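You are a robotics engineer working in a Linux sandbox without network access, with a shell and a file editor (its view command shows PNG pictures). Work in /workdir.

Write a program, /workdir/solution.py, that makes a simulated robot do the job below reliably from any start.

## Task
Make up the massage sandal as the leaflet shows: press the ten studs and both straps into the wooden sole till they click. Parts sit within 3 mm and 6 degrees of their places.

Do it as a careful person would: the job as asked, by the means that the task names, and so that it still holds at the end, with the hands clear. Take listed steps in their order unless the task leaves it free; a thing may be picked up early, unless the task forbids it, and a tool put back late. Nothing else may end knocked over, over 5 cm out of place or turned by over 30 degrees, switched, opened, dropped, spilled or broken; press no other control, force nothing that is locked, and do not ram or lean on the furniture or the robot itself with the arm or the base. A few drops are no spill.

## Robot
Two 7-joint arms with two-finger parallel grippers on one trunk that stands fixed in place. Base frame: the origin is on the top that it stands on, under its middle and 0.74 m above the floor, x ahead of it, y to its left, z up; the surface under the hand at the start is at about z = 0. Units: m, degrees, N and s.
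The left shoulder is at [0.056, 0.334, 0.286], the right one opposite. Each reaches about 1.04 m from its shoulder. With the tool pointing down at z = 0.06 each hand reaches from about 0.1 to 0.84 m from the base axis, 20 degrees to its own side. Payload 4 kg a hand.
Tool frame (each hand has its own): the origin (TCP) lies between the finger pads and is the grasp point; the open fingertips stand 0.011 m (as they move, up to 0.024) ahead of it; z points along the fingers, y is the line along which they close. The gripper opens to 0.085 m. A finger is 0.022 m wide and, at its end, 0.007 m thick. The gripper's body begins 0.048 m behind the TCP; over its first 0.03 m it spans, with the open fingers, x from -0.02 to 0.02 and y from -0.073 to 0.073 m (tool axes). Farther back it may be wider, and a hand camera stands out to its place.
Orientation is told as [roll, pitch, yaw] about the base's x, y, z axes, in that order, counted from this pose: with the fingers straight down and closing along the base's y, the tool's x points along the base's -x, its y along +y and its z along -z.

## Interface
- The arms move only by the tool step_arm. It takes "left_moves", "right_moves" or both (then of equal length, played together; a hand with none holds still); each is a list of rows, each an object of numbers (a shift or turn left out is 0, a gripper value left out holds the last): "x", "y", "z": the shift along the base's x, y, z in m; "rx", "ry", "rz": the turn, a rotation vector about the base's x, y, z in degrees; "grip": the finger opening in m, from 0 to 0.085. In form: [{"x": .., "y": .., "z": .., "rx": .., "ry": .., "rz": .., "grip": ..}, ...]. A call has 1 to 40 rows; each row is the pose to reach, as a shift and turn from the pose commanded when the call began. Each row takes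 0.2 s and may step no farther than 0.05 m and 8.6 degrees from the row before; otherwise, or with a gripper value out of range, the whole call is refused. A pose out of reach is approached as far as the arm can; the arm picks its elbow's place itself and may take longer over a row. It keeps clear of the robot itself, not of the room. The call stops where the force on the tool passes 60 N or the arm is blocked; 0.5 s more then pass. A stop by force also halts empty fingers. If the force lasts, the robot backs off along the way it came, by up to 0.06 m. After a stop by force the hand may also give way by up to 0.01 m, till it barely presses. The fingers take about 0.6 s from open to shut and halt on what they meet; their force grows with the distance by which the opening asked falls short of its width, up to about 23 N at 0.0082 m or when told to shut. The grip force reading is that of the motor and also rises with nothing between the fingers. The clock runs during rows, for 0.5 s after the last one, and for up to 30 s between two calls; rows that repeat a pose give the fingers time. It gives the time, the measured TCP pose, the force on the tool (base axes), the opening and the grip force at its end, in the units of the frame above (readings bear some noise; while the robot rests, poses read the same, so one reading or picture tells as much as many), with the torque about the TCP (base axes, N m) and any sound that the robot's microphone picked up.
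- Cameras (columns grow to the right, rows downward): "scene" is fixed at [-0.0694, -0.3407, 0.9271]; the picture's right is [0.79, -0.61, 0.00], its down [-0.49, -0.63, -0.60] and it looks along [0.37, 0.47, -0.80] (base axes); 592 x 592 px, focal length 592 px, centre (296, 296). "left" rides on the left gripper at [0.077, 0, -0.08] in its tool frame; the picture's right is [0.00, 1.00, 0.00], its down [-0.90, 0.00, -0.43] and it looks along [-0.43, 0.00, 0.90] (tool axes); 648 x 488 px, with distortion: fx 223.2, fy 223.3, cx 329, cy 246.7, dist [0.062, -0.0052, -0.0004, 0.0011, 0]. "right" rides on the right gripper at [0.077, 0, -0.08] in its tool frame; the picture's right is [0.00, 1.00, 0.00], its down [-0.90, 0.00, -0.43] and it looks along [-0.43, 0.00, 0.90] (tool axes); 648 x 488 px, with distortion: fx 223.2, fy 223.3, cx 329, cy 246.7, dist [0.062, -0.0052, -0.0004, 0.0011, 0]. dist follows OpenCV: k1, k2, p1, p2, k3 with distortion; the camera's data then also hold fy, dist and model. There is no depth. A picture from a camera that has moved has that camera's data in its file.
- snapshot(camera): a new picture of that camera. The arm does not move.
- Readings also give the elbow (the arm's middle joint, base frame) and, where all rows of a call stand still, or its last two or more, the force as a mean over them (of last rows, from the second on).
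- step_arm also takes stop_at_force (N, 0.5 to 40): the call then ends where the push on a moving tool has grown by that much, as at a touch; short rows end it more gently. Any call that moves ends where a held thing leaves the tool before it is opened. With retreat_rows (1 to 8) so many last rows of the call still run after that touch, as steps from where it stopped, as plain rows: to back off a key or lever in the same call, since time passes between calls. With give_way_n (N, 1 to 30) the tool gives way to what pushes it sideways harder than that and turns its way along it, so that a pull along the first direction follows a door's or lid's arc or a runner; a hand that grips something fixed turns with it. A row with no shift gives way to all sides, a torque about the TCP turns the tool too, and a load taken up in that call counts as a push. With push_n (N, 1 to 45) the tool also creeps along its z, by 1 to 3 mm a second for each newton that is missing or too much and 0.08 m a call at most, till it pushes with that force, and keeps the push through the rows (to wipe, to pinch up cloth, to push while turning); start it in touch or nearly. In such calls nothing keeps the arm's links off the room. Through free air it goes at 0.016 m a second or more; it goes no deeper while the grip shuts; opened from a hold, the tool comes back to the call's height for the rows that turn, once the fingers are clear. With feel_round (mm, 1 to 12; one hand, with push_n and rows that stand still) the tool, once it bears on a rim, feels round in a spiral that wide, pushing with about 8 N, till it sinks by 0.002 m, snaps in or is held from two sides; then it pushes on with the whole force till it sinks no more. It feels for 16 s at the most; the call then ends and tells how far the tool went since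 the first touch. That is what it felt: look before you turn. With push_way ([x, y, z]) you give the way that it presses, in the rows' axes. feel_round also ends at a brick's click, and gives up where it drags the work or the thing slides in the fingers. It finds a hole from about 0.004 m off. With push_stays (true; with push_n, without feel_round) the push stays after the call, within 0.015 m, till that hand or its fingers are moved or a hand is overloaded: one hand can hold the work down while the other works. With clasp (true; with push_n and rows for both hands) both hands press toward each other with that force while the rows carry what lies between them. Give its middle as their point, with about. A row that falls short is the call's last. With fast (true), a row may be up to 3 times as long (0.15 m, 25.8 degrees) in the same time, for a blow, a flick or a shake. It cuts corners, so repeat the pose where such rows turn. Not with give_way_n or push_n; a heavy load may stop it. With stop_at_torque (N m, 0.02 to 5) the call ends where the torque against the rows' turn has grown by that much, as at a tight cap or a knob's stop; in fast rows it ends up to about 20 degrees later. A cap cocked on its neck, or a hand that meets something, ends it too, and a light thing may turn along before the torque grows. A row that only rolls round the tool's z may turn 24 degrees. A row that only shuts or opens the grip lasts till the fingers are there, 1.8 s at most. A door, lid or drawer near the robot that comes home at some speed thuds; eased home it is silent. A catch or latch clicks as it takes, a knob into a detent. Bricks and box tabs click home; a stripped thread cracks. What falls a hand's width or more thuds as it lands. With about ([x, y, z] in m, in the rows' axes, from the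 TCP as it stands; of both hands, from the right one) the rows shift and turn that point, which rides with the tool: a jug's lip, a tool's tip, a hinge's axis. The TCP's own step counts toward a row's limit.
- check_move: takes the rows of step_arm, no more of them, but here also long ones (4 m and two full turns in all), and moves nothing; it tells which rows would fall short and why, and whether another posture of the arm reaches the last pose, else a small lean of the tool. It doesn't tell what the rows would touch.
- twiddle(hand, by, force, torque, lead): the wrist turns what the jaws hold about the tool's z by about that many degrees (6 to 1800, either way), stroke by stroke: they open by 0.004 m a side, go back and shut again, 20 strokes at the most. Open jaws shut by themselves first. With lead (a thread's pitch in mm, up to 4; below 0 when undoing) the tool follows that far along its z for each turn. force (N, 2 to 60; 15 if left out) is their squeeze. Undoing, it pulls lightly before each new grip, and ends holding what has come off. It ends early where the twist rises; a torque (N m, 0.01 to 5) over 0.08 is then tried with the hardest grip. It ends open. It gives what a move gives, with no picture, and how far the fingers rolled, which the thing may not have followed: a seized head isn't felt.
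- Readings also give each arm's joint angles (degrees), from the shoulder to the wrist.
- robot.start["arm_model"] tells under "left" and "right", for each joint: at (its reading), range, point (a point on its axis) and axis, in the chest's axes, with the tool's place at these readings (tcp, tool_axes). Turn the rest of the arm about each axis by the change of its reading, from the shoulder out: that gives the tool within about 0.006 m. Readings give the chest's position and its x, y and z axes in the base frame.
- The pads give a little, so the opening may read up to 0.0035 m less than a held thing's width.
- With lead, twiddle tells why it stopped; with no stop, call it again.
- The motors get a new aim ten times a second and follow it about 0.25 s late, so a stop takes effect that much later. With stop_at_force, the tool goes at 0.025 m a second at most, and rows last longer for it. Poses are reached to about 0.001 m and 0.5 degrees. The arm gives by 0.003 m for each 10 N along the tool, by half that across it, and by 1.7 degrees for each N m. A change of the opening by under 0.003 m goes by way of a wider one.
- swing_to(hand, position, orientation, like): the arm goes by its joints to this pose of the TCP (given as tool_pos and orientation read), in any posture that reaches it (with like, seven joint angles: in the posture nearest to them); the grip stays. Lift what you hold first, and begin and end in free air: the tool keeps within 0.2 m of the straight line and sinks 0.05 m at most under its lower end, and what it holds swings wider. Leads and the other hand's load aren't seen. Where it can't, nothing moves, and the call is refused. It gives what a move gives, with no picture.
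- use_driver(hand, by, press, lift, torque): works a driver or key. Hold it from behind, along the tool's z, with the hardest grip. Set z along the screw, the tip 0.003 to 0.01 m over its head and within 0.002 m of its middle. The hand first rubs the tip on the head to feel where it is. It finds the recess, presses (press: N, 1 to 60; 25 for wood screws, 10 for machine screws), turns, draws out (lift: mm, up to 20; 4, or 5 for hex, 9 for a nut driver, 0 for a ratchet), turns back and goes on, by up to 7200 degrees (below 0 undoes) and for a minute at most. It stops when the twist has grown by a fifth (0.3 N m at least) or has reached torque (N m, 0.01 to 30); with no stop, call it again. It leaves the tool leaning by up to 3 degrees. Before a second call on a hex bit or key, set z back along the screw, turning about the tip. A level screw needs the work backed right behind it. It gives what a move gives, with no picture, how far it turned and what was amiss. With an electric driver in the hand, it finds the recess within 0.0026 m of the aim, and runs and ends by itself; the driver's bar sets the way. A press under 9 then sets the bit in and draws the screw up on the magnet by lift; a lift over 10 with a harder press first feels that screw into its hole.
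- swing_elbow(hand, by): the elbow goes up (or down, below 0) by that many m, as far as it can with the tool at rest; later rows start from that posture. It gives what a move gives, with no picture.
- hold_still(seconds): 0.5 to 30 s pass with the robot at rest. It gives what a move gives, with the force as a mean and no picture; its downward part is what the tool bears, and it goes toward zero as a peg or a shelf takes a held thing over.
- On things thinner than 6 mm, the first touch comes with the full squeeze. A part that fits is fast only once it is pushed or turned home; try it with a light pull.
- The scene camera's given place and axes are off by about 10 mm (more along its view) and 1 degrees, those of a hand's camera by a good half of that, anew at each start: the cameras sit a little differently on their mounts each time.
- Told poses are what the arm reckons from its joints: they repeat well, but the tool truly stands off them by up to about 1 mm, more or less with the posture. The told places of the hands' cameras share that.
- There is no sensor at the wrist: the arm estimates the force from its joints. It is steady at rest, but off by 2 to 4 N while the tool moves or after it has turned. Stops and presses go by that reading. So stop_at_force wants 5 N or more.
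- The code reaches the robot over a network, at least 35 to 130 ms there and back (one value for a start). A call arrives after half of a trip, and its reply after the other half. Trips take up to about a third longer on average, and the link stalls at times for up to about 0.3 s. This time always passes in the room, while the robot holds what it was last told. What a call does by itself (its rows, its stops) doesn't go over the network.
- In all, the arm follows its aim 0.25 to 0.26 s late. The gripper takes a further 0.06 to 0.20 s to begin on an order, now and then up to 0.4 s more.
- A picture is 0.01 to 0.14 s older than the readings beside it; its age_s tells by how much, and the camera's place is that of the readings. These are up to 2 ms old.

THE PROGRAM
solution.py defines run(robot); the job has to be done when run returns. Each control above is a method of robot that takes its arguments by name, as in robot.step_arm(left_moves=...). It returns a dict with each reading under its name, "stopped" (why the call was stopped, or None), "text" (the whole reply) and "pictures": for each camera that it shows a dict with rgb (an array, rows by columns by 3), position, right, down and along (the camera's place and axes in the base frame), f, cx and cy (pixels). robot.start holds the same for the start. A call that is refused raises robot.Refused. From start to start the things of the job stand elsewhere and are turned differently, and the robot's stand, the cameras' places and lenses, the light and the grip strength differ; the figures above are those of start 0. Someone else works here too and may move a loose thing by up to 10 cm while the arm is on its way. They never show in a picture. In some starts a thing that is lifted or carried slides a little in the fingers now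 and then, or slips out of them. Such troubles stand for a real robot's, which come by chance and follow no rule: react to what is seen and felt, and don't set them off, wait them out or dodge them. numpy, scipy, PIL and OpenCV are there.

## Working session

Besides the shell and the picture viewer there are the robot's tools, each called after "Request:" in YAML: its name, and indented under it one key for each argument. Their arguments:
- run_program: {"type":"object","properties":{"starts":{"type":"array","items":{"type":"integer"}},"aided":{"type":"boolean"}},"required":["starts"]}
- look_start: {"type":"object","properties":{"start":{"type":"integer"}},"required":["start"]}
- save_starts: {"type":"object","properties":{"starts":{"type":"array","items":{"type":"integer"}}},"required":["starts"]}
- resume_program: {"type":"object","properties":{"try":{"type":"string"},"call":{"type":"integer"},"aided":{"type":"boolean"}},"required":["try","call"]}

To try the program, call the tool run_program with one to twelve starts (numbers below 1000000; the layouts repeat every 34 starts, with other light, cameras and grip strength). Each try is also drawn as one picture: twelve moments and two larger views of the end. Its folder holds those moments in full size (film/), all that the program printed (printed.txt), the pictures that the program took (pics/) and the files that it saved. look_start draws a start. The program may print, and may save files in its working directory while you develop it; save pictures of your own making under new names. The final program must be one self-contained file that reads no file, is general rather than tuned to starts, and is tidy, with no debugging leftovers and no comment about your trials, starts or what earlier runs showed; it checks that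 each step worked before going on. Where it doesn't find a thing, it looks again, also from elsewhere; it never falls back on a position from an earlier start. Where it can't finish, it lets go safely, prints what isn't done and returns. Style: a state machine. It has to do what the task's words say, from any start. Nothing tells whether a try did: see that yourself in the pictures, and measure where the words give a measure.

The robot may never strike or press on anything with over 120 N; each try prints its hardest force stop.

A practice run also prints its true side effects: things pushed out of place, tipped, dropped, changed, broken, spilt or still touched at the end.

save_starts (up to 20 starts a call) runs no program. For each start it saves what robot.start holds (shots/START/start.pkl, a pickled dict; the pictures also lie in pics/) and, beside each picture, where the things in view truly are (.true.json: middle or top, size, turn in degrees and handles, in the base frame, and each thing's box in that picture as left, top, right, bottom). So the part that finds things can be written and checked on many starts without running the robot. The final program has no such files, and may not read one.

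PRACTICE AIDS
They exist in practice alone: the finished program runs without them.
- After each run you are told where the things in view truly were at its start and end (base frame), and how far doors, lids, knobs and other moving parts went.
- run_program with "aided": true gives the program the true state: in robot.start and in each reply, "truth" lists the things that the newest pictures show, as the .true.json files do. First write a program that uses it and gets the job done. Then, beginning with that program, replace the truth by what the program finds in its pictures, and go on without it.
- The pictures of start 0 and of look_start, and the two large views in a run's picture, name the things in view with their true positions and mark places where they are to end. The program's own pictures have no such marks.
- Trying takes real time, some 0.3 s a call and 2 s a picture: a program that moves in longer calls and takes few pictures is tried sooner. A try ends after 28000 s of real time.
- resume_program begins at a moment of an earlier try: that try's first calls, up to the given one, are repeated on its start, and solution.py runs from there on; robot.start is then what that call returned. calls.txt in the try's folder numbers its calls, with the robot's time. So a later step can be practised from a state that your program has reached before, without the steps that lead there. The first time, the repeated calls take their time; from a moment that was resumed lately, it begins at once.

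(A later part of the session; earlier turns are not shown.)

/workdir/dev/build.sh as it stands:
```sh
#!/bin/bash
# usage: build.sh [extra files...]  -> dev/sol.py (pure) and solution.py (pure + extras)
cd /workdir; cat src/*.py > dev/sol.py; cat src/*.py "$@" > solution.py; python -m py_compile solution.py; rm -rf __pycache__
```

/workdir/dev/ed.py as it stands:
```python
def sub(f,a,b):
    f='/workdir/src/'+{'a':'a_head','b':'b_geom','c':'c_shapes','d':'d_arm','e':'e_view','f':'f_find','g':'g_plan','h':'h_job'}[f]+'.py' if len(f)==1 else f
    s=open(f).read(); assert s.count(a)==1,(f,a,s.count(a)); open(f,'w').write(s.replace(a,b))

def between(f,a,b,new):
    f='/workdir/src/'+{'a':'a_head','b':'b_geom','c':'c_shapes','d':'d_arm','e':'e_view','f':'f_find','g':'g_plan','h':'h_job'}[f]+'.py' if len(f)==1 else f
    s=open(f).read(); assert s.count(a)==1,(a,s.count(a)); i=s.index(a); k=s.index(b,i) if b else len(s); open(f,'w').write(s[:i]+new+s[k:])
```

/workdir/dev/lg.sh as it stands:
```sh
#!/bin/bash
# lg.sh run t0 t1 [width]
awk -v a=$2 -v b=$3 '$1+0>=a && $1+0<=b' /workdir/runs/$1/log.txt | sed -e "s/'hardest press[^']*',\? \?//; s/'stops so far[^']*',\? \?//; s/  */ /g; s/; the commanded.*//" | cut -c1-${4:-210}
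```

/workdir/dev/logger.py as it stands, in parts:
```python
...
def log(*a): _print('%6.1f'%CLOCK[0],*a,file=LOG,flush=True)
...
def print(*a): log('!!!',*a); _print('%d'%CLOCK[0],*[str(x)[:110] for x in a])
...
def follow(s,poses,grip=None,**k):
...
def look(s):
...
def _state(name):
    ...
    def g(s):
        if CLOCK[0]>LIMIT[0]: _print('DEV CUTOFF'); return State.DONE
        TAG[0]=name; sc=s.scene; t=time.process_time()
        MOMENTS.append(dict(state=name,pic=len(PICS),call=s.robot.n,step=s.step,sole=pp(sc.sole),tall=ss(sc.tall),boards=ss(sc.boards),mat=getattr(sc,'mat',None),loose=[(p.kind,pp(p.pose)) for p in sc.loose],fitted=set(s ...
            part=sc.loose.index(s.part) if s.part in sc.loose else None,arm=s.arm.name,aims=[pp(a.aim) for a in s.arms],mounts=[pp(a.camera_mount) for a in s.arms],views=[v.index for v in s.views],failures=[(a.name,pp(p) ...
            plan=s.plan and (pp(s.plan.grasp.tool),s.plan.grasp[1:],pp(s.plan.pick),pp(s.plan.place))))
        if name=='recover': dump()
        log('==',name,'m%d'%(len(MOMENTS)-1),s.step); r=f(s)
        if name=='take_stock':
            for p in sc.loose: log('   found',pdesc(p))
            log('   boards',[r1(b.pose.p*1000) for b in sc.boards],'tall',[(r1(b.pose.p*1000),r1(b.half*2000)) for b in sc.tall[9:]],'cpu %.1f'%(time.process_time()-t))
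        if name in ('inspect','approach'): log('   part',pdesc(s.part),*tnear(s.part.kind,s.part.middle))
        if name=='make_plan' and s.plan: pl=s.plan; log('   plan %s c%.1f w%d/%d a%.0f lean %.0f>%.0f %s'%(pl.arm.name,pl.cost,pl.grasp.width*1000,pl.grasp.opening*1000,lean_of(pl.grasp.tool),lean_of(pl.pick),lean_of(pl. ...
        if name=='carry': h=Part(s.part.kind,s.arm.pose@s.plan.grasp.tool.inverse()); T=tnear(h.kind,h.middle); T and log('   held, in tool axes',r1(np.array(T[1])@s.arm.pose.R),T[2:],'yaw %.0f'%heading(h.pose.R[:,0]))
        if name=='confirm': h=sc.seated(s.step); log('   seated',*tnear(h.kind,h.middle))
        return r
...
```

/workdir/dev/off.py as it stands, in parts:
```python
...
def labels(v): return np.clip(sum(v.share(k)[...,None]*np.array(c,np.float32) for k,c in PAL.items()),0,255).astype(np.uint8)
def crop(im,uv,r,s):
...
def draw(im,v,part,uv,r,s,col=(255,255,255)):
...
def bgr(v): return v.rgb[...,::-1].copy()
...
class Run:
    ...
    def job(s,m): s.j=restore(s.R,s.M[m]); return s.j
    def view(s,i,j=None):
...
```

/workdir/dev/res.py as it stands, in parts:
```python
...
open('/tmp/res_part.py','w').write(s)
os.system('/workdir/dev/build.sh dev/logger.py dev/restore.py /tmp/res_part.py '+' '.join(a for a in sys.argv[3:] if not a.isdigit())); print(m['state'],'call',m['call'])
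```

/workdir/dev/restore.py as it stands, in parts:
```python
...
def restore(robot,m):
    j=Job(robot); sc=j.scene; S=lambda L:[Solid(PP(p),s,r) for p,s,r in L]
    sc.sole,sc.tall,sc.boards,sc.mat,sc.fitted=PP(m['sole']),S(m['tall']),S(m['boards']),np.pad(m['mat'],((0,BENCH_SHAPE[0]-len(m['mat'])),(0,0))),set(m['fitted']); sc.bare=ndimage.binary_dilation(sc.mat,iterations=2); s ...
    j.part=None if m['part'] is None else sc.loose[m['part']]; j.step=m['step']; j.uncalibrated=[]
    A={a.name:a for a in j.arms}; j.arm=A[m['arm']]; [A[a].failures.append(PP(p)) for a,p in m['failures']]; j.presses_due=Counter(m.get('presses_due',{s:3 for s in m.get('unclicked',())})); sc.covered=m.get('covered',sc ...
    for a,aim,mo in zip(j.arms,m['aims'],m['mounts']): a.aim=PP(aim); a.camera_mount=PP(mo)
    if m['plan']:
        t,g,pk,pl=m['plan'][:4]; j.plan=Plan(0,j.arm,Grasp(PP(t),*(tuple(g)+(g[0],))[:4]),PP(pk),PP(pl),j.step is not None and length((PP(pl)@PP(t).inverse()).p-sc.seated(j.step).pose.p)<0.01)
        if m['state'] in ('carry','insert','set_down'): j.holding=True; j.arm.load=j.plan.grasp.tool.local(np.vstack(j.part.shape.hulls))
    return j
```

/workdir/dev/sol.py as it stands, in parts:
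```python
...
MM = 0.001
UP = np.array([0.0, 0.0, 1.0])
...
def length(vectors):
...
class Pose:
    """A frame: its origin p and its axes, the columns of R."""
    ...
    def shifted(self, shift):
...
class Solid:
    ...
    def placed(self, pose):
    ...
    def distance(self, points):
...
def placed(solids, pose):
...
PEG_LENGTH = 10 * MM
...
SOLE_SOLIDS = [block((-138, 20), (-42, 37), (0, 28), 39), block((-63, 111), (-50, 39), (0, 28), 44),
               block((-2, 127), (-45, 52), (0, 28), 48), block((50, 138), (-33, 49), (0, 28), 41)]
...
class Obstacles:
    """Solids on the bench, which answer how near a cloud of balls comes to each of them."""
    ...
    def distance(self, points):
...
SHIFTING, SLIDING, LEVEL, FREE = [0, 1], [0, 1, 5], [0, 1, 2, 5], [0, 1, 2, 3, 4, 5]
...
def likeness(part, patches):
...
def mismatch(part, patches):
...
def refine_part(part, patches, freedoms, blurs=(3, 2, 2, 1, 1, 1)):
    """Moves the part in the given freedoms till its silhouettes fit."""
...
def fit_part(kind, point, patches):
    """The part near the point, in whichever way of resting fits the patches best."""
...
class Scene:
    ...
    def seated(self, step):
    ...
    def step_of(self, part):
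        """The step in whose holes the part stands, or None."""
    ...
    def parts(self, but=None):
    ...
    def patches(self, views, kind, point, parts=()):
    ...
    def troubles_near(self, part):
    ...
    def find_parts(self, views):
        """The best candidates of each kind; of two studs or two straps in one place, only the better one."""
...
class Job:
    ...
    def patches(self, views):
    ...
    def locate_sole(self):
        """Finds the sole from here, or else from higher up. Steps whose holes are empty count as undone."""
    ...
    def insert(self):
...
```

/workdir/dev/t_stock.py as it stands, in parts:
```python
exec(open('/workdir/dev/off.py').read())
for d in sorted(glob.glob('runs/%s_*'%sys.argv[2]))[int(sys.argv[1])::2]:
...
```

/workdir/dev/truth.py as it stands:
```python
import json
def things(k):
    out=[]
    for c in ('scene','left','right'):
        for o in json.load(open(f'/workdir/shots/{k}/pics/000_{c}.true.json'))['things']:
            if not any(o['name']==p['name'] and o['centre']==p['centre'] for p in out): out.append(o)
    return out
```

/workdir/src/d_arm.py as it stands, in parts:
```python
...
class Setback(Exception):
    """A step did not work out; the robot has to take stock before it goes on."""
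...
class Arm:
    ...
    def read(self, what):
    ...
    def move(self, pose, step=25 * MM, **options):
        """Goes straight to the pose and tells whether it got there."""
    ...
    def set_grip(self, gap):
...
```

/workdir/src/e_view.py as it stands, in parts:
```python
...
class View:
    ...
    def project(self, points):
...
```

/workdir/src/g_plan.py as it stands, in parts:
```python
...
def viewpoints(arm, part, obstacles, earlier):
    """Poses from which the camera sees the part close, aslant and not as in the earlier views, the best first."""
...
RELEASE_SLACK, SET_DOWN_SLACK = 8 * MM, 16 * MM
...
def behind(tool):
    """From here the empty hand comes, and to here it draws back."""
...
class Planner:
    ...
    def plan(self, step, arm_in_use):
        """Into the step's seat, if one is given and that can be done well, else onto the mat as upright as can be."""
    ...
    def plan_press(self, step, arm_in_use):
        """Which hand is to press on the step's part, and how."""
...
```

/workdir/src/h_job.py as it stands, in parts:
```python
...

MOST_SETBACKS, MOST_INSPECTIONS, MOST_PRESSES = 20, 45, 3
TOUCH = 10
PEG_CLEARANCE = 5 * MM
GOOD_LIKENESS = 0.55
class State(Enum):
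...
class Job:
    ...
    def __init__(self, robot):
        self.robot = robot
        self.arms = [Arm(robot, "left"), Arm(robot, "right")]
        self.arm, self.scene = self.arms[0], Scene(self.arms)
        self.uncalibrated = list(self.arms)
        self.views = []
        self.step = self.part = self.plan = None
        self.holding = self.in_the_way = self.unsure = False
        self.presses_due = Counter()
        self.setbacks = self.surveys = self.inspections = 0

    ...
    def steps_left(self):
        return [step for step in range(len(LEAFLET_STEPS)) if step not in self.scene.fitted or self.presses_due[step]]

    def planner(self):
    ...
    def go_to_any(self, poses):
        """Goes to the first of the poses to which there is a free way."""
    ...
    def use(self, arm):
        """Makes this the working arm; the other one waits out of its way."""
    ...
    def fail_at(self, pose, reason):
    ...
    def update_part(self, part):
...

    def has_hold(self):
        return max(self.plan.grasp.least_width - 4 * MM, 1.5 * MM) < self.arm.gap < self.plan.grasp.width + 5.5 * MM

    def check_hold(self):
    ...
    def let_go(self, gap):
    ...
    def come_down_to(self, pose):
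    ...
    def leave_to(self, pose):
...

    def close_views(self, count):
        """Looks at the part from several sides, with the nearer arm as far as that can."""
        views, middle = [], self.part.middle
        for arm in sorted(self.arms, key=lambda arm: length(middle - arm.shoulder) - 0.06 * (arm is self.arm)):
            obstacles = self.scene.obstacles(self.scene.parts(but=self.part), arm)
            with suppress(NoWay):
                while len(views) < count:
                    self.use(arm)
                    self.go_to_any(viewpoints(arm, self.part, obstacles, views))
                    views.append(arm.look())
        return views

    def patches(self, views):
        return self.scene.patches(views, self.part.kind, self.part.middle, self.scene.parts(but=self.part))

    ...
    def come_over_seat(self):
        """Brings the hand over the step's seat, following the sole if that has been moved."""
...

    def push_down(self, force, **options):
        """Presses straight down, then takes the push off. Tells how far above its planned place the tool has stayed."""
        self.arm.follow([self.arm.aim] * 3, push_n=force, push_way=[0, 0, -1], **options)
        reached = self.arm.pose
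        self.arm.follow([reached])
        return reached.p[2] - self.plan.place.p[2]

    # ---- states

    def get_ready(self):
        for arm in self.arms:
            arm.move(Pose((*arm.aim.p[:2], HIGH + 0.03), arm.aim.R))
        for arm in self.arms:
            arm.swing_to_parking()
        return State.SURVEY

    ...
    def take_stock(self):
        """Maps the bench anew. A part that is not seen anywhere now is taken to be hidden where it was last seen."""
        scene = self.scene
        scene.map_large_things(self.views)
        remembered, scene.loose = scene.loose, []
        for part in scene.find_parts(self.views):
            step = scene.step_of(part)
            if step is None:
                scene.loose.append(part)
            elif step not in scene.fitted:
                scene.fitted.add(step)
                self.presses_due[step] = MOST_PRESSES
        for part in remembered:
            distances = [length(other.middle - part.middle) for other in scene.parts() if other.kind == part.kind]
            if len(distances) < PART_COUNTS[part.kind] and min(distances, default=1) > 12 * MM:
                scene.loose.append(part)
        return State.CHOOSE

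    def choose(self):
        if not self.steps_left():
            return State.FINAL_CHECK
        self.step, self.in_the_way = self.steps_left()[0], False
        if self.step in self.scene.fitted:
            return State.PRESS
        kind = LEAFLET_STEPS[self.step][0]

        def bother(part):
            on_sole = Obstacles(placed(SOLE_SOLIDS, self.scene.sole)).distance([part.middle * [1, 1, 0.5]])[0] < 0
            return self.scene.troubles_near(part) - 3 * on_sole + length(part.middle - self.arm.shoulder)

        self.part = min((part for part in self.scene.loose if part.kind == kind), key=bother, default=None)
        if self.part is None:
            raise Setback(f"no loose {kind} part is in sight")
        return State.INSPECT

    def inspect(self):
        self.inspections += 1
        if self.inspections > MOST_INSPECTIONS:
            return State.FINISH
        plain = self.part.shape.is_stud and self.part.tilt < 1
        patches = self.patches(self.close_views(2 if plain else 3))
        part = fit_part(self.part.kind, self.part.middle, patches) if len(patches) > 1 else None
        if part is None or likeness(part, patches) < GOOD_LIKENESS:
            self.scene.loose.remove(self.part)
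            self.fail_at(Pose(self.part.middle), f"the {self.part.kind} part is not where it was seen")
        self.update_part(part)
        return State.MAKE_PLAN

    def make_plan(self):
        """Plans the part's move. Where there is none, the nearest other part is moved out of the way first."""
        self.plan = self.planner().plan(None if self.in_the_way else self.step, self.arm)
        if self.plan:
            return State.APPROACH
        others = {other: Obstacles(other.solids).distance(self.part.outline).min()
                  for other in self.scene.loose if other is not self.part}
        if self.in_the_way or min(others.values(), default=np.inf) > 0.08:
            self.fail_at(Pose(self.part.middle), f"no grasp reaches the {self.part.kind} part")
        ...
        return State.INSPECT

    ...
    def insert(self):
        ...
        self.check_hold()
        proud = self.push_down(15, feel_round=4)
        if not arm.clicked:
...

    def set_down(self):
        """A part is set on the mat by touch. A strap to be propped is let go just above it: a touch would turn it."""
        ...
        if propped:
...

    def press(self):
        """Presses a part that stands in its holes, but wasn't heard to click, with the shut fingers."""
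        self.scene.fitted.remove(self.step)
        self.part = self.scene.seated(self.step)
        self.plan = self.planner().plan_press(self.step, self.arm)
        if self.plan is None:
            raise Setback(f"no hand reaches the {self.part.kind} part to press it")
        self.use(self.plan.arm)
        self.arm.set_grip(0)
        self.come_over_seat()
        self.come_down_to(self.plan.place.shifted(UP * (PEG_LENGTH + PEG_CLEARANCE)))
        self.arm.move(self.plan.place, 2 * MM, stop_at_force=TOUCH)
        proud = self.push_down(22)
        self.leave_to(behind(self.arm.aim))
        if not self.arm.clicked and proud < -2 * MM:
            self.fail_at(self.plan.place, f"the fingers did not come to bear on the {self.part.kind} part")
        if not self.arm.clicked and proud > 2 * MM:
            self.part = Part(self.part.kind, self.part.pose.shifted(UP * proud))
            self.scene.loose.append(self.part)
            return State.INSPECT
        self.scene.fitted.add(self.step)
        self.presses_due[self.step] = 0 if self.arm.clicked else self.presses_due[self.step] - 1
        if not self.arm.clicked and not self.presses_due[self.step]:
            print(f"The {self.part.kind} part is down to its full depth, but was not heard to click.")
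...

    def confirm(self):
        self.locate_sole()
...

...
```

```bash
cd /workdir && sed -n 40,80p dev/off.py; cat dev/mont.py; cat > /tmp/t2.py <<'E'
exec(open('/workdir/dev/off.py').read())
R=Run('034_start136'); j=R.job(54); p0=j.part; p1=R.job(55).part
rows=[]
V=[R.view(k,j) for k in (61,62,63)]
P=j.patches(V[:2])
print('mismatch lean',mismatch(p1,P),'upright',mismatch(refine_part(p0,P,LEVEL),P), refine_part(p0,P,LEVEL).middle*1000, likeness(refine_part(p0,P,LEVEL),P))
top=[];bot=[]
for v in V:
    uv=v.project(p0.middle)[0]; top.append(draw(crop(bgr(v),uv,35,4),v,p1,uv,35,4)); bot.append(draw(crop(labels(v),uv,35,4),v,p0,uv,35,4))
s=j.scene.seated(5)
for k in (65,71):
    v=R.view(k,j); uv=v.project(s.middle)[0]; top.append(draw(crop(bgr(v),uv,70,2),v,s,uv,70,2)); bot.append(crop(labels(v),uv,70,2))
cv2.imwrite('v/a.png',np.vstack([np.hstack(top),np.hstack(bot)]))
E
python /tmp/t2.py
```

```text
        if S: out[a.name]=calibrate_camera(a,S)
    return out
def fill(v,hulls):
    m=np.zeros(v.rgb.shape[:2],np.uint8)
    for h in hulls: cv2.fillConvexPoly(m,cv2.convexHull(np.round(v.project(h)).astype(np.int32)),1)
    return m
def best_sole(V):
    S=[s for s in map(sight_sole,V) if s]; return min(S,key=lambda s:length(s.view.camera.p-s.sole.p)).sole
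def true_scene(k):
    class R: start=pickle.load(open(f'/workdir/shots/{k}/start.pkl','rb'))
    arms=[Arm(R,'left'),Arm(R,'right')]
    for a in arms: a.aim=a.parking
    T=things(k); sc=Scene(arms)
    o=[o for o in T if 'wooden' in o['name']][0]; sc.sole=flat_pose(*o['centre'][:2],o['yaw'])
    sh=([o['centre'] for o in T if 'shoe' in o['name']]+[(0.478,-0.33)])[0]; sc.tall=true_solids([o for o in T if 'leaf' in o['name']])+placed([block((-135,135),(-70,70),(0,15)),block((-130,130),(-53,53),(0,165),50)],flat_pose(*sh[:2],0)); sc.boards=[BOARD.placed(flat_pose(*o['centre'][:2],o['yaw'])) for o in T if 'board' in o['name']]
    sc.mat=((BENCH[:,1]>sh[1]-0.084)&(BENCH[:,1]<sh[1]+1.1)&(BENCH[:,0]>0.008)&(BENCH[:,0]<sh[0]+0.26)).reshape(BENCH_SHAPE); sc.loose=[]; sc.tall+=beyond_mat(sc.mat)
    for o in T:
        if 'stud' in o['name'] and o['tilt']>20: o=dict(o,yaw=o['yaw']-90)
        if 'stud' in o['name'] or 'strap' in o['name']: sc.loose.append(true_part(o))
    return sc
def lean(p): return round(angle_between(p.R[:,2],-UP))
def pdesc(pl): return pl and '%s c%.1f w%d/%d a%d lean %d>%d %s'%(pl.arm.name[0],pl.cost,pl.grasp.width*1000,pl.grasp.opening*1000,lean(pl.grasp.tool),lean(pl.pick),lean(pl.place),'IN' if pl.inserts else np.round(pl.place.p[:2],2))
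exec(open('/workdir/dev/restore.py').read())
class Run:
    def __init__(s,name):
        s.d='/workdir/runs/'+name; s.P,s.M=pickle.load(open(s.d+'/log.pkl','rb'))
        class R: start=s.P[0]['read']
        s.R=R; s.files=sorted((f for f in glob.glob(s.d+'/pics/*.png') if '/000_' not in f),key=lambda f:int(os.path.basename(f).split('_')[0])); s.files=s.files[-(len(s.P)-1):] if os.path.exists(s.d+'/film.png') else s.files
    def job(s,m): s.j=restore(s.R,s.M[m]); return s.j
    def view(s,i,j=None):
        e=s.P[i]
        if j is None: a=Arm(s.R,e['cam']); a.camera_mount=Pose(*e['mount'])
        else: a=[a for a in j.arms if a.name==e['cam']][0]
        a.reading=e['read']; v=View(dict(e['pic'],rgb=cv2.imread(s.files[i-1])[...,::-1].copy()),a); v.truth=e['truth']; v.index=i; v.tool=a.pose; v.tag=e['tag']; return v
def wire(im,v,solid,col=(0,0,255)):
    c=solid.corners
    for i in range(8):
        for b in (1,2,4):
            if not i&b:
                P=np.linspace(c[i],c[i|b],30); P=P[v.camera.local(P)[:,2]>0.02]
                if len(P)>1: cv2.polylines(im,[np.round(v.project(P)).astype(np.int32)],False,col,1)
import sys, cv2, numpy as np
def mont(ims, cols, out=None, scale=1, labels=None):
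    ims=[cv2.imread(i) if isinstance(i,str) else i for i in ims]
    if scale!=1: ims=[cv2.resize(i,None,fx=scale,fy=scale,interpolation=cv2.INTER_CUBIC if scale>1 else cv2.INTER_AREA) for i in ims]
    h=max(i.shape[0] for i in ims); w=max(i.shape[1] for i in ims)
    rows=(len(ims)+cols-1)//cols
    M=np.zeros((rows*h,cols*w,3),np.uint8)
    for k,i in enumerate(ims):
        if i.ndim==2: i=cv2.cvtColor(i,cv2.COLOR_GRAY2BGR)
        r,c=divmod(k,cols); M[r*h:r*h+i.shape[0],c*w:c*w+i.shape[1]]=i
        if labels is not None: cv2.putText(M,str(labels[k]),(c*w+3,r*h+14),0,0.5,(0,255,255),1)
    if out: cv2.imwrite(out,M)
    return M
mismatch lean 1.0491918 upright 8.369178 [ 312.35 -247.13   19.79] 0.86178833
```

View /workdir/v/a.png

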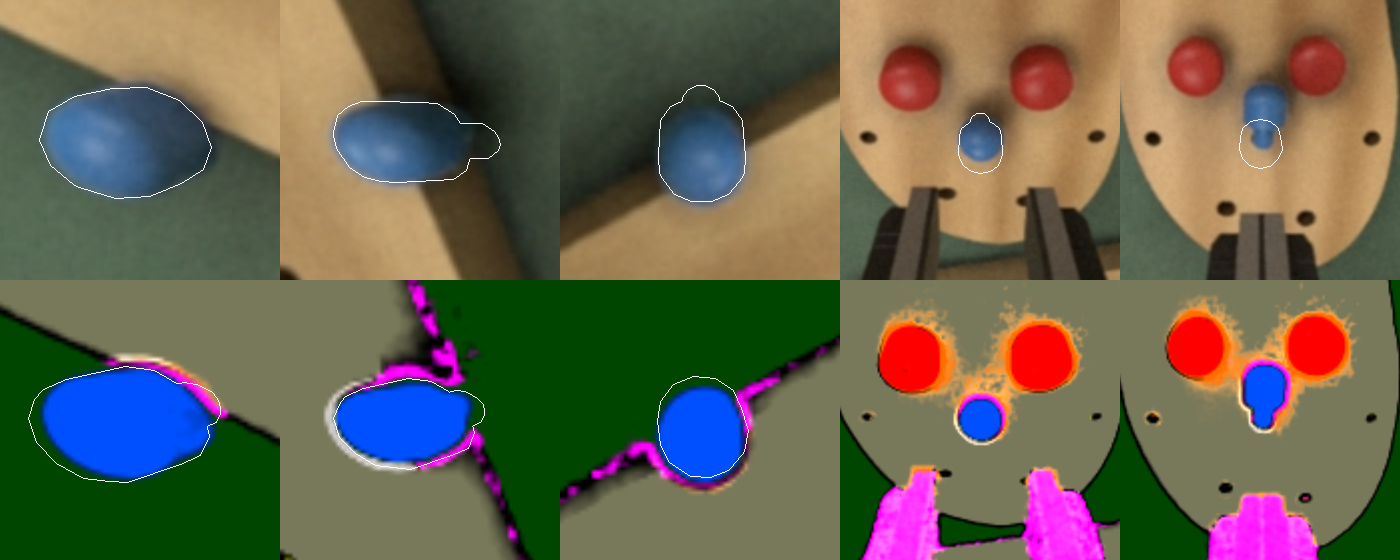

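```bash
cd /workdir; ls shots | tr '\n' ' '; cat dev/truth.py; python - <<'E'
import sys; sys.path.insert(0,'dev')
from truth import things
for k in range(34):
    try: T=things(k)
    except Exception as e: continue
    for o in T:
        if 'stud' in o['name'] and (o['centre'][2]>0.016 or o['tilt']>2): print(k,o['name'][:6],o['centre'],o['yaw'],o['tilt'])
E
grep -h " part \(red\|blue\|yellow\)" runs/0{24,26,27,34}_*/log.txt -H | awk '$9>0 && $9<50' | sed 's/  */ /g; s/runs.//; s/.log.txt//' | cut -c1-120 | awk 'NR%2==1'
```

```text
0 1 10 11 12 13 14 15 16 17 18 19 2 20 21 22 23 24 25 26 27 28 29 3 30 31 32 33 4 5 6 7 8 9 import json
def things(k):
    out=[]
    for c in ('scene','left','right'):
        for o in json.load(open(f'/workdir/shots/{k}/pics/000_{c}.true.json'))['things']:
            if not any(o['name']==p['name'] and o['centre']==p['centre'] for p in out): out.append(o)
    return out
0 blue m [0.313, -0.245, 0.02] -169.0 6
1 blue m [0.419, -0.061, 0.019] -73.0 11
3 yellow [0.308, -0.245, 0.007] 176.0 90
9 red ma [0.424, 0.407, 0.02] 50.0 1
11 red ma [0.125, -0.118, 0.009] -89.0 55
12 red ma [0.311, 0.356, 0.02] 23.0 1
12 yellow [0.438, -0.168, 0.007] 85.0 90
15 blue m [0.406, -0.223, 0.012] 155.0 180
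15 yellow [0.429, -0.093, 0.007] 90.0 90
16 red ma [0.418, -0.005, 0.019] 140.0 8
16 blue m [0.228, -0.149, 0.02] 112.0 7
17 blue m [0.423, -0.084, 0.02] 63.0 7
18 blue m [0.23, 0.363, 0.02] 112.0 2
22 red ma [0.23, 0.548, 0.02] 26.0 4
24 yellow [0.256, 0.056, 0.007] 3.0 90
24 red ma [0.369, 0.356, 0.02] 68.0 1
25 red ma [0.366, 0.555, 0.02] -3.0 4
25 blue m [0.369, 0.005, 0.02] 58.0 7
28 blue m [0.435, -0.151, 0.008] -83.0 90
29 blue m [0.426, -0.02, 0.008] -85.0 90
30 blue m [0.373, 0.004, 0.02] 170.0 1
30 red ma [0.417, 0.457, 0.02] 64.0 1
30 red ma [0.194, 0.392, 0.012] -9.0 180
31 yellow [0.21, -0.226, 0.007] -90.0 90
32 blue m [0.318, -0.232, 0.02] -13.0 0
33 yellow [0.399, 0.056, 0.007] 0.0 90
024_start56: 280.9 part blue [219.5, 379.8, 12.9] tilt 14 az 1 yaw 1 floor 0.1
024_start60: 912.1 part yellow [425.9, -79.7, 14.0] tilt 3 az -137 yaw -137 floor 0.1
026_start103: 305.2 part blue [418.0, -60.3, 19.1] tilt 15 az 4 yaw 4 floor 6.3
026_start112: 485.7 part yellow [410.6, -269.7, 14.4] tilt 3 az 175 yaw 175 floor 0.5
027_start124: 284.9 part blue [218.4, 379.6, 13.3] tilt 13 az -3 yaw -3 floor 0.5
034_start136: 526.6 part blue [311.5, -248.1, 20.1] tilt 18 az 46 yaw 46 floor 7.4
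034_start146: 498.7 part yellow [411.3, -269.8, 14.6] tilt 3 az 179 yaw 179 floor 0.7
034_start152: 418.9 part blue [226.9, -150.0, 19.8] tilt 7 az 155 yaw 155 floor 7.1
```

```bash
cd /workdir && grep -o "heard: [a-z, ]*" -h runs/0{22,23,24,26,27,34}_*/log.txt 2>/dev/null| sort | uniq -c; grep -c "== press" runs/0{2*,34}_*/log.txt | grep -v ":0"; grep -l "full depth" runs/*/log.txt; grep -H "pop" runs/*/log.txt | cut -c1-60 | head; python - <<'E'
import glob,re,numpy as np
D=[]
for f in glob.glob('/workdir/runs/02[467]_*/log.txt')+glob.glob('/workdir/runs/034_*/log.txt'):
    for l in open(f):
        if '== insert' in l: step=int(l.split()[-1])
        if 'feel_r=4' in l:
            e=eval(re.search(r'err (\[.*?\])',l).group(1)); D.append((round(float(np.hypot(*e[:2])),1),e[2],'snap' in l,step,f.split('/')[3],l.split()[0]))
print(len(D)); print(*[d for d in sorted(D) if not d[2] or d[0]>2.5],sep='\n')
E
```

```text
    658 heard: snap
      1 heard: thud
runs/022_start53/log.txt:1
runs/026_start107/log.txt:1
runs/034_start136/log.txt:3
runs/034_start138/log.txt:1
runs/034_start149/log.txt:1
runs/034_start136/log.txt
549
(2.4, -9.1, False, 10, '026_start107', '852.9')
(2.6, -14.9, True, 8, '026_start107', '771.4')
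(2.7, -14.9, True, 7, '034_start152', '499.4')
(2.9, -16.1, True, 11, '034_start128', '747.2')
(2.9, -15.0, True, 7, '034_start153', '456.2')
(3.3, -14.8, True, 4, '026_start103', '330.2')
(3.8, -16.4, True, 3, '027_start124', '310.1')
(3.8, -15.9, True, 9, '034_start128', '660.9')
(3.9, -15.0, True, 9, '024_start60', '937.5')
(5.7, -10.9, False, 10, '034_start138', '602.9')
(8.6, -13.4, False, 5, '034_start136', '559.1')
```

```bash
cd /workdir && dev/lg.sh 034_start138 575 630 150; echo; dev/lg.sh 034_start149 172 184 150;  grep -A12 "== press" runs/034_start149/log.txt | cut -c1-150
```

```text
 577.7 #254 elbow raised [72.7, -22.5, -8.9] None
 582.1 #255 r 19 [201.2, -163.9, 111.4] err [0.1, -0.2, -0.0] 0.2 F [-0.7, 1.1, -0.3] gap 38.7 j3 8 
 582.1 pic 75 right approach 
 582.1 likeness 0.94 1 
 582.1 part black [197.3, -179.0, 27.5] tilt 0 az 0 yaw 76 floor 0.0
 582.1 == pick m88 10
 585.4 #257 r 4 [197.9, -176.4, 63.1] err [-0.1, -1.0, -0.1] 0.3 F [0.4, 0.0, 2.0] gap 38.7 j3 8 stop_a=10 
 586.4 #258 r 2 [197.9, -176.4, 63.1] err [-0.2, 0.6, 0.1] 0.3 F [1.4, 0.5, 1.1] gap 38.7 j3 8 
 587.6 #259 r 1 [197.9, -176.4, 63.1] err [-0.2, 0.6, -0.0] 0.3 F [1.3, 0.5, 1.3] gap 26.0 j3 8 
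 589.2 #260 r 5 [197.9, -176.4, 113.1] err [0.1, 0.7, -0.3] 0.3 F [0.4, -1.2, -1.0] gap 26.0 j3 8 
 589.2 == carry m89 10
 593.1 #261 r 16 [313.1, 118.7, 131.1] err [-0.7, 1.1, 0.1] 0.3 F [-2.4, -1.3, 1.6] gap 26.0 j3 -13 
 593.1 pic 76 right carry 
 593.1 sole 76 ([316.1, 186.7], -91.2, 12, 9)
 593.1 == insert m90 10
 595.7 #263 r 3 [313.3, 118.4, 96.1] err [0.1, 0.3, -0.1] 0.4 F [-0.3, 0.6, 1.8] gap 26.0 j3 -11 stop_a=10 
 602.9 #264 r 3 [313.3, 118.4, 96.1] err [5.6, 1.0, -10.9] 1.8 F [-0.5, -0.6, 0.7] gap 26.0 j3 -12 push_n=15 feel_r=4 ['the right tool went since the 
 603.7 #265 r 1 [318.9, 119.4, 85.2] err [0.0, 0.1, 0.0] 0.0 F [-0.3, -0.5, 0.8] gap 26.0 j3 -12 
 604.9 #266 r 3 [318.9, 119.4, 85.2] err [-0.7, 1.5, -1.1] 0.7 F [-4.2, -5.0, 21.0] gap 26.0 j3 -12 push_n=25 
 605.7 #267 r 1 [318.2, 120.9, 84.1] err [-1.9, 0.3, -2.3] 0.3 F [-2.3, 0.7, 8.0] gap 26.0 j3 -12 
 607.6 #268 r 1 [316.3, 121.2, 81.8] err [-0.2, 0.0, 0.2] 0.0 F [0.3, 0.3, 1.3] gap 34.1 j3 -12 
 609.2 #269 r 5 [304.1, 121.3, 130.3] err [0.9, -2.9, -4.3] 0.7 F [0.6, 0.4, 0.0] gap 34.1 j3 -14 
 609.2 == confirm m91 10
 609.2 pic 77 right confirm 
 609.2 sole 77 ([316.0, 186.8], -91.3, 11, 9)
 609.2 seated
 609.2 == choose m92 10
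 609.2 == press m93 10
 611.1 #271 r 1 [305.0, 118.4, 126.0] err [0.0, 0.0, 0.0] 0.0 F [-0.2, 0.8, -0.4] gap 0.0 j3 -14 
 612.8 #272 r 5 [315.9, 118.5, 147.0] err [0.6, -0.1, 0.3] 0.4 F [-0.6, 0.3, -0.5] gap 0.0 j3 -24 
 612.8 pic 78 right press 
 612.8 sole 78 ([316.0, 186.7], -91.3, 11, 9)
 615.4 #274 r 3 [315.9, 118.3, 112.0] err [-0.3, 0.6, -0.1] 0.3 F [0.0, 0.8, 2.4] gap 0.0 j3 -23 stop_a=10 
 617.9 #275 r 9 [315.9, 118.3, 97.0] err [0.3, 0.4, 0.8] 0.3 F [0.6, 0.1, 1.7] gap 0.0 j3 -23 stop_a=10 
 619.0 #276 r 3 [315.9, 118.3, 97.0] err [0.2, 0.8, -0.1] 0.2 F [-2.9, -6.9, 21.9] gap 0.0 j3 -22 push_n=22 ['heard: snap']
 619.9 #277 r 1 [316.1, 119.1, 96.9] err [0.1, -0.1, 0.0] 0.1 F [-1.3, -1.9, 10.7] gap 0.0 j3 -23 
 621.5 #278 r 5 [316.2, 119.0, 146.9] err [-0.9, -1.6, -5.7] 0.2 F [1.2, -0.2, -2.1] gap 0.0 j3 -24 
 621.5 == confirm m94 10
 621.5 pic 79 right confirm 
 621.5 sole 79 ([316.0, 186.9], -91.2, 11, 9)
 621.5 seated
 621.5 == choose m95 10
 621.5 == inspect m96 11
 628.4 #280 r 29 [189.9, -729.1, 320.0] err [-0.4, 0.3, 0.3] 0.4 F [3.7, -1.5, -3.1] gap 0.0 j3 29 
 629.8 #281 elbow raised [67.2, -15.2, -7.4] None

 172.3 #62 l 5 [398.1, 337.1, 86.1] err [0.4, -0.4, -0.1] 0.3 F [0.2, -1.3, 0.1] gap 20.1 j3 52 
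 172.3 == carry m9 0
 174.2 #63 elbow raised [2.7, -57.8, -5.1] None
 177.8 #64 l 15 [316.9, 285.5, 104.1] err [-0.3, 0.3, 0.7] 0.3 F [-0.2, -0.9, -1.7] gap 20.1 j3 1 
 177.8 pic 24 left carry 
 177.8 sole 24 ([317.9, 179.6], -90.5, 14, 0)
 177.8 == insert m10 0
 180.5 #66 l 3 [317.0, 285.9, 69.1] err [-0.1, 0.0, 0.1] 0.4 F [-2.0, -0.4, 0.5] gap 0.0 j3 1 stop_a=10 
 180.5 !!! INSERT: the red part is not in the fingers as it should be
 180.5 == recover m11 0
 181.3 #67 l 1 [316.9, 285.9, 69.2] err [0.0, 0.0, 0.1] 0.0 F [-2.0, -0.2, 0.3] gap 0.0 j3 1 ['stopped in row 1 (left hand): the held thing left the t
 182.5 #68 l 1 [316.9, 285.9, 69.4] err [0.0, 0.0, -0.1] 0.0 F [-2.0, -0.3, 0.2] gap 8.0 j3 1 
 238.8 == press m15 0
 260.2   #95 r 1 [483.2, -223.8, 321.4] err [-0.2, 0.4, 0.0] 0.1 F [1.5, 0.1, 0.7] gap 0.0 j3 -24  
 264.6   #96 r 18 [315.9, 287.2, 116.0] err [-0.2, 1.0, -0.8] 0.3 F [1.9, 0.8, -0.9] gap 0.0 j3 -24  
 264.6   pic 37 right press 
 264.6    sole 37 ([317.8, 180.8], -90.5, 14, 1)
 267.3   #98 r 3 [317.0, 287.1, 81.0] err [-0.6, 1.0, -0.6] 0.3 F [0.4, 0.0, 1.5] gap 0.0 j3 -23 stop_a=10 
 268.3   #99 r 2 [317.0, 287.1, 81.0] err [-0.1, -0.3, 0.2] 0.4 F [-0.6, -1.1, 0.9] gap 0.0 j3 -24  
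 270.7   #100 r 9 [317.0, 287.1, 66.0] err [0.3, -0.5, 0.5] 0.4 F [0.4, -0.5, 2.3] gap 0.0 j3 -23 stop_a=10 
 271.9   #101 r 3 [317.0, 287.1, 66.0] err [0.5, 0.3, -0.7] 0.4 F [-3.1, -8.4, 20.4] gap 0.0 j3 -23 push_n=22 ['heard: snap']
 272.7   #102 r 1 [317.5, 287.4, 65.3] err [-0.1, -0.1, 0.1] 0.2 F [-1.4, -3.4, 12.9] gap 0.0 j3 -24  
 274.4   #103 r 5 [317.8, 287.3, 115.3] err [-0.8, -1.8, -7.7] 0.0 F [0.6, -0.1, -2.0] gap 0.0 j3 -24  
 274.4 == confirm m16 0
 274.4   pic 38 right confirm 
```

```bash
cd /workdir && cp -r src /tmp/src_034 && cat > /tmp/e.py <<'E'
exec(open('dev/ed.py').read())
sub('h','self.presses_due = Counter()','self.presses = Counter()')
sub('h',' if step not in self.scene.fitted or self.presses_due[step]]',' if step not in self.scene.fitted]')
sub('h','''    def has_hold(self):''','''    def count_as_fitted(self):
        self.scene.loose.remove(self.part)
        self.scene.fitted.add(self.step)

    def has_hold(self):''')
between('h','    def close_views','    def patches','''    def add_close_views(self, views, count):
        """Looks at the part from further sides till there are so many views, with the nearer arm as far as that can."""
        middle = self.part.middle
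        for arm in sorted(self.arms, key=lambda arm: length(middle - arm.shoulder) - 0.06 * (arm is self.arm)):
            obstacles = self.scene.obstacles(self.scene.parts(but=self.part), arm)
            with suppress(NoWay):
                while len(views) < count:
                    self.use(arm)
                    self.go_to_any(viewpoints(arm, self.part, obstacles, views))
                    views.append(arm.look())

    def examine_part(self):
        """The part as close views place it, or None. Two views do for a stud that stands straight."""
        views, part = [], None
        for count in (2, 3) if self.part.shape.is_stud and self.part.tilt < 1 else (3,):
            self.add_close_views(views, count)
            patches = self.patches(views)
            fit = fit_part(self.part.kind, self.part.middle, patches) if len(patches) > 1 else None
            part = fit if fit and likeness(fit, patches) > GOOD_LIKENESS else None
            if part and part.tilt < 1:
                break
        return part

''')
between('h','    def push_down','    # ---- states','''    def push_down(self, force, **options):
        """Presses straight down, then takes the push off. Tells how far from its planned place the tool has stayed."""
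        self.arm.follow([self.arm.aim] * 3, push_n=force, push_way=[0, 0, -1], **options)
        reached = self.arm.pose
        self.arm.follow([reached])
        return reached.p - self.plan.place.p

''')
between('h','        remembered, scene.loose = scene.loose, []','        for part in remembered:','''        remembered, scene.loose = scene.loose, []
        scene.loose = [part for part in scene.find_parts(self.views) if scene.step_of(part) not in scene.fitted]
''')
sub('h','''        remembered, scene.loose = scene.loose, []
''','''        remembered = scene.loose
''')
between('h','    def choose(self):','    def make_plan','''    def choose(self):
        """Chooses a part for the next step. Whatever has come to lie at that step's seat is dealt with first."""
        if not self.steps_left():
            return State.FINAL_CHECK
        self.step = self.steps_left()[0]
        scene, seat = self.scene, self.scene.seated(self.step)

        def is_at_seat(part):
            return Obstacles(seat.solids).distance(part.outline).min() < MM

        def bother(part):
            on_sole = Obstacles(placed(SOLE_SOLIDS, scene.sole)).distance([part.middle * [1, 1, 0.5]])[0] < 0
            return (not is_at_seat(part), scene.step_of(part) is not None,
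                    scene.troubles_near(part) - 3 * on_sole + length(part.middle - self.arm.shoulder))

        choices = [part for part in scene.loose if part.kind == seat.kind or is_at_seat(part)]
        if not choices:
            raise Setback(f"no loose {seat.kind} part is in sight")
        self.part = min(choices, key=bother)
        self.in_the_way = self.part.kind != seat.kind
        return State.INSPECT

    def inspect(self):
        self.inspections += 1
        if self.inspections > MOST_INSPECTIONS:
            return State.FINISH
        part = self.examine_part()
        if part is None:
            self.scene.loose.remove(self.part)
            self.fail_at(Pose(self.part.middle), f"the {self.part.kind} part is not where it was seen")
        self.update_part(part)
        return State.PRESS if self.scene.step_of(part) == self.step and part.tilt < 20 else State.MAKE_PLAN

''')
between('h','        proud = self.push_down(15','    def set_down','''        miss = self.push_down(15, feel_round=4)
        if not arm.clicked:
            self.check_hold()
            if abs(miss[2]) > 0.6 * PEG_LENGTH or length(miss[:2]) > 7 * MM:
                self.fail_at(place, f"the {self.part.kind} part did not go into its place")
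            self.push_down(25)
        self.let_go(arm.gap + RELEASE_SLACK)
        self.update_part(self.scene.seated(self.step))
        if arm.clicked:
            self.count_as_fitted()
        self.leave_to(behind(arm.aim))
        return State.CONFIRM

''')
between('h','    def press(self):','    def confirm','''    def press(self):
        """Presses a part that stands in its holes, but wasn't heard to click, with the shut fingers; each time harder."""
        self.plan = self.planner().plan_press(self.step, self.arm)
        if self.plan is None:
            return State.MAKE_PLAN
        self.use(self.plan.arm)
        arm = self.arm
        arm.set_grip(0)
        self.come_over_seat()
        self.come_down_to(self.plan.place.shifted(UP * (PEG_LENGTH + PEG_CLEARANCE)))
        arm.move(self.plan.place, 2 * MM, stop_at_force=TOUCH)
        force = min(FIRST_PRESS + 5 * self.presses[self.step], HARDEST_PRESS)
        proud = self.push_down(force)[2]
        self.presses[self.step] += 1
        if arm.clicked:
            self.count_as_fitted()
        elif force == HARDEST_PRESS and abs(proud) < 2 * MM:
            self.count_as_fitted()
            print(f"The {self.part.kind} part is down to its full depth, but was not heard to click.")
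        self.leave_to(behind(arm.aim))
        return State.MAKE_PLAN if proud > 2 * MM and not arm.clicked else State.CONFIRM

''')
sub('h','''MOST_SETBACKS, MOST_INSPECTIONS, MOST_PRESSES = 20, 45, 3
TOUCH = 10
''','''MOST_SETBACKS, MOST_INSPECTIONS = 20, 50
TOUCH, FIRST_PRESS, HARDEST_PRESS = 10, 22, 32  # newtons
''')
sub('dev/logger.py','presses_due=dict(s.presses_due)','presses=dict(s.presses)')
sub('dev/restore.py',"j.presses_due=Counter(m.get('presses_due',{s:3 for s in m.get('unclicked',())}));","j.presses=Counter(m.get('presses',{})); [(sc.fitted.discard(s),sc.loose.append(sc.seated(s))) for s,n in m.get('presses_due',{}).items() if n];")
E
python /tmp/e.py; dev/build.sh; python dev/lint.py; grep -n "view\b" src/h_job.py
```

```text
never loaded []
undefined set()
longest [(119, 1590), (120, 780), (120, 890), (120, 1340), (120, 1368), (120, 1440), (120, 1510), (122, 1763)] 1
152:        view, others = self.arm.look(), self.scene.parts(but=self.part)
153:        patches = [patch for patch in self.patches([view]) if patch.draw(self.part).mean() > 0.03]
154:        if not patches or self.scene.in_plain_sight(view, self.part.outline, others).mean() < 0.5:
183:                return sighting.view
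195:            view = self.locate_sole()
200:                return view
251:                    self.views.append(sightings[0].view)
```

```bash
cd /workdir && cat > /tmp/e.py <<'E'
exec(open('dev/ed.py').read())
sub('h','                return sighting.view\n','                return\n')
sub('h','            view = self.locate_sole()\n','            self.locate_sole()\n')
sub('h','                return view\n','                return\n')
sub('h',"Presses a part that stands in its holes, but wasn't heard to click, with the shut fingers; each time harder.","Presses a part that stands in its holes but hasn't clicked with the shut fingers, each time harder.")
sub('h','''        if part is None:
            self.scene.loose.remove''','''        if part is None or self.scene.step_of(part) in self.scene.fitted:
            self.scene.loose.remove''')
E
python /tmp/e.py; python dev/res.py 034_start136 60 170
```

```text
confirm call 213
```

Request:
resume_program:
  try: "034_start136"
  call: 213
  aided: true

```text
start 136: the program ran to its end; ended at 740 s after 87 calls; force stops 0; side effects: sandal stud3 is still touched; picture: runs/035_start136/film.png
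truly, at the start (base frame, m): wooden sole middle [0.371, 0.142, 0.014], turned -105.0 degrees; red massage stud middle [0.127, 0.083, 0.012], turned -23.0 degrees; blue massage stud middle [0.21, 0.061, 0.012], turned 50.0 degrees; blue massage stud middle [0.211, -0.151, 0.012], turned 89.0 degrees; yellow massage stud middle [0.213, 0.099, 0.014], turned 4.0 degrees; yellow massage stud middle [0.197, -0.113, 0.014], turned 87.0 degrees; red massage stud middle [0.442, 0.551, 0.012], turned 123.0 degrees; red massage stud middle [0.207, 0.267, 0.012], turned 117.0 degrees; blue massage stud middle [0.313, -0.245, 0.02], turned -169.0 degrees; yellow massage stud middle [0.438, -0.042, 0.014], turned 0.0 degrees; blue massage stud middle [0.224, 0.332, 0.012], turned -5.0 degrees; brown instep strap middle [0.196, 0.408, 0.035], turned 155.0 degrees; black toe strap middle [0.441, -0.202, 0.013], turned 178.0 degrees; sandal leaflet middle [0.595, 0.105, 0.133], turned -91.0 degrees; sandal parts board middle [0.323, -0.145, 0.009], turned -90.0 degrees; upturned shoe middle [0.478, -0.38, 0.08], turned -90.0 degrees
truly, at the end (base frame, m): wooden sole middle [0.37, 0.141, 0.014], turned -105.0 degrees; red massage stud middle [0.339, 0.11, 0.03], turned 26.0 degrees; blue massage stud middle [0.37, 0.215, 0.03], turned 128.0 degrees; blue massage stud middle [0.33, 0.046, 0.03], turned 35.0 degrees; yellow massage stud middle [0.213, 0.099, 0.064], turned 4.0 degrees; yellow massage stud middle [0.375, 0.181, 0.032], turned 143.0 degrees; red massage stud middle [0.379, 0.099, 0.03], turned -24.0 degrees; blue massage stud middle [0.353, 0.074, 0.03], turned 19.0 degrees; yellow massage stud middle [0.438, -0.042, 0.014], turned 0.0 degrees; blue massage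 stud middle [0.403, 0.207, 0.03], turned -83.0 degrees; brown instep strap middle [0.196, 0.408, 0.035], turned 155.0 degrees; black toe strap middle [0.441, -0.202, 0.013], turned 178.0 degrees; sandal parts board middle [0.323, -0.145, 0.009], turned -90.0 degrees; sandal parts board middle [0.323, 0.405, 0.009], turned -90.0 degrees; sandal leaflet middle [0.595, 0.105, 0.133], turned -91.0 degrees
DEV CUTOFF
739 Not done: these parts are not pressed in: yellow, yellow, black, brown.
rss 150 MB cpu 10
```

```bash
cd /workdir && dev/lg.sh 035_start136 560 622 150 | grep -v "route\|pic"; python dev/res.py 034_start136 69 260
```

```text
 565.5 == confirm m0 5
 565.5 sole 1 ([370.2, 139.5], -105.5, 8, 2) TRUE d [-0.2, 1.5, 0.0] -105.0 0
 565.5 seated TRUE d [0.5, 6.8, 4.5] 10.0 45
 565.5 == choose m1 5
 565.5 == inspect m2 5
 573.3 #215 r 32 [189.8, -729.4, 320.0] err [-0.8, 0.0, 0.1] 0.2 F [0.7, -0.9, -0.4] gap 23.6 j3 4 
 574.8 #216 elbow raised [58.0, -13.9, -6.3] None
 579.5 #217 l 20 [320.0, 209.7, 100.5] err [-0.2, 0.2, 0.0] 0.2 F [-1.2, -0.2, 0.8] gap 85.1 j3 -9 
 582.7 #219 l 9 [392.8, -61.9, 100.5] err [-0.2, -0.6, -0.5] 0.1 F [-2.6, -0.6, -0.1] gap 85.1 j3 -14 
 582.7 likeness 0.88 2 
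 588.3 #221 l 21 [386.6, 209.7, 100.5] err [-0.5, -0.2, 0.8] 0.3 F [2.0, 0.3, -0.6] gap 85.1 j3 26 
 588.3 likeness 0.87 3 
 588.3 part blue [354.2, 81.1, 34.3] tilt 28 az 77 yaw 77 floor 21.9 TRUE d [-0.2, -1.1, 0.7] 10.0 45
 588.3 == make_plan m3 5
 588.3 plan left c4.4 w16/29 a0 lean 28>0 IN cpu 0.2
 588.3 == approach m4 5
 593.9 #223 l 16 [361.0, 110.2, 101.8] err [-0.2, 0.6, -0.1] 0.1 F [1.0, 1.9, -1.2] gap 29.6 j3 33 
 593.9 likeness 0.64 1 blue [353.8, 78.1, 34.3] tilt 28 az 77 yaw 77 floor 21.9
 593.9 part blue [353.8, 78.1, 34.3] tilt 28 az 77 yaw 77 floor 21.9 TRUE d [0.2, 1.9, 0.7] 10.0 45
 597.4 #225 l 4 [355.3, 84.5, 57.6] err [-0.2, 0.1, 0.0] 0.2 F [0.3, 0.6, -0.2] gap 29.6 j3 29 stop_a=10 
 598.6 #226 l 1 [355.3, 84.5, 57.6] err [-0.3, 0.1, -0.2] 0.1 F [0.1, -0.2, 0.6] gap 15.6 j3 29 
 600.3 #227 l 5 [355.3, 84.5, 107.6] err [-0.2, 0.5, 0.2] 0.2 F [-0.9, 1.0, 0.0] gap 15.6 j3 32 
 600.3 == carry m6 5
 601.6 #228 elbow raised [-14.7, -50.4, -4.8] None
 604.5 #229 l 11 [352.1, 68.4, 104.2] err [0.2, -1.0, -0.7] 0.3 F [-1.5, -1.5, -0.3] gap 15.6 j3 38 
 604.5 sole 6 ([369.7, 140.7], -105.4, 9, 2) TRUE d [0.3, 0.3, 0.0] -105.0 0
 604.5 held, in tool axes [1.8, 0.0, -2.2] (17.0, 17) yaw -105
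 604.5 == insert m7 5
 607.2 #231 l 3 [351.7, 69.6, 69.2] err [0.0, -0.1, -0.1] 0.3 F [1.2, 1.9, 1.5] gap 15.6 j3 34 stop_a=10 
 611.1 #232 l 3 [351.7, 69.6, 69.2] err [0.0, -1.0, -16.7] 0.7 F [0.9, 1.2, 2.2] gap 15.6 j3 33 push_n=15 feel_r=4 ['the left tool went since the firs
 611.9 #233 l 1 [351.7, 68.6, 52.5] err [0.0, 0.0, 0.1] 0.0 F [0.3, 1.0, 2.0] gap 15.6 j3 33 
 613.1 #234 l 3 [351.7, 68.6, 52.5] err [0.1, 0.1, -0.4] 0.3 F [-3.9, 4.7, 24.5] gap 15.6 j3 33 push_n=25 
 614.0 #235 l 1 [351.8, 68.7, 52.1] err [0.0, -0.1, 0.1] 0.1 F [-0.6, 0.7, 9.6] gap 15.6 j3 33 
 615.4 #236 l 1 [351.8, 68.7, 52.1] err [-0.1, 0.0, 0.2] 0.4 F [1.3, 1.0, -0.8] gap 23.6 j3 33 
 617.1 #237 l 5 [351.7, 68.4, 102.1] err [-0.7, 0.3, -3.7] 0.3 F [0.6, 1.6, 0.5] gap 23.6 j3 38 
 617.1 == confirm m8 5
 617.1 sole 7 ([369.6, 140.0], -105.5, 9, 3) TRUE d [0.4, 1.0, 0.0] -105.0 0
 617.1 seated TRUE d [0.1, 0.2, 1.5] 19.0 0
 617.1 == choose m9 5
 617.1 == inspect m10 5
 619.7 #239 elbow raised [-4.0, -4.0, -0.1] None
 621.6 #240 l 6 [216.3, 107.7, 100.5] err [-0.3, 0.5, 0.3] 0.1 F [1.2, 0.9, 0.6] gap 23.6 j3 0 
confirm call 242
```

```bash
cd /workdir && dev/lg.sh 035_start136 622 650 150 | grep -v "route\|pic"
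```

```text
 624.4 #242 l 8 [386.3, -62.2, 100.5] err [0.7, 0.7, 0.3] 0.1 F [1.3, 0.9, -0.2] gap 23.6 j3 -9 
 624.4 likeness 0.80 2 
 624.4 part blue [352.4, 73.4, 30.5] tilt 0 az 0 yaw -43 floor 18.0 TRUE d [0.6, 0.6, 1.5] 19.0 0
 624.4 == press m11 5
 626.6 #244 l 1 [386.3, -62.2, 100.5] err [0.3, 0.7, 0.6] 0.1 F [1.9, 1.7, 0.7] gap 0.0 j3 -9 
 628.5 #245 l 6 [352.9, 73.8, 117.0] err [-0.1, 0.4, 0.3] 0.3 F [0.8, 0.9, 0.7] gap 0.0 j3 -5 
 628.5 sole 10 ([369.6, 140.1], -105.4, 12, 5) TRUE d [0.4, 0.9, 0.0] -105.0 0
 631.2 #247 l 3 [352.8, 73.9, 82.0] err [0.1, 0.3, 0.0] 0.2 F [0.5, -0.1, 1.1] gap 0.0 j3 -4 stop_a=10 
 633.6 #248 l 9 [352.8, 73.9, 67.0] err [0.2, 0.1, 0.6] 0.3 F [0.1, -1.6, 0.3] gap 0.0 j3 -4 stop_a=10 
 634.9 #249 l 3 [352.8, 73.9, 67.0] err [0.7, -0.1, -0.9] 0.3 F [-4.2, 2.6, 22.8] gap 0.0 j3 -4 push_n=22 ['heard: snap']
 635.7 #250 l 1 [353.5, 73.8, 66.1] err [-0.3, 0.2, 0.2] 0.1 F [-0.5, -1.6, 6.4] gap 0.0 j3 -4 
 637.4 #251 l 5 [353.3, 74.0, 116.1] err [-0.9, 0.6, -2.8] 0.1 F [-0.8, -0.6, -0.1] gap 0.0 j3 -4 
 637.4 == confirm m12 5
 637.4 sole 11 ([369.6, 140.0], -105.4, 12, 5) TRUE d [0.4, 1.0, 0.0] -105.0 0
 637.4 seated TRUE d [0.1, 0.2, -0.5] 19.0 0
 637.4 == choose m13 5
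 637.4 == inspect m14 6
 643.1 #253 l 23 [189.8, 729.4, 320.0] err [-0.5, 0.2, -0.5] 0.3 F [0.6, -0.5, 0.5] gap 0.0 j3 2 
 648.8 #254 r 24 [384.3, -157.2, 100.5] err [-0.4, 0.4, -0.0] 0.2 F [2.5, -2.3, -0.5] gap 23.6 j3 -29 
```

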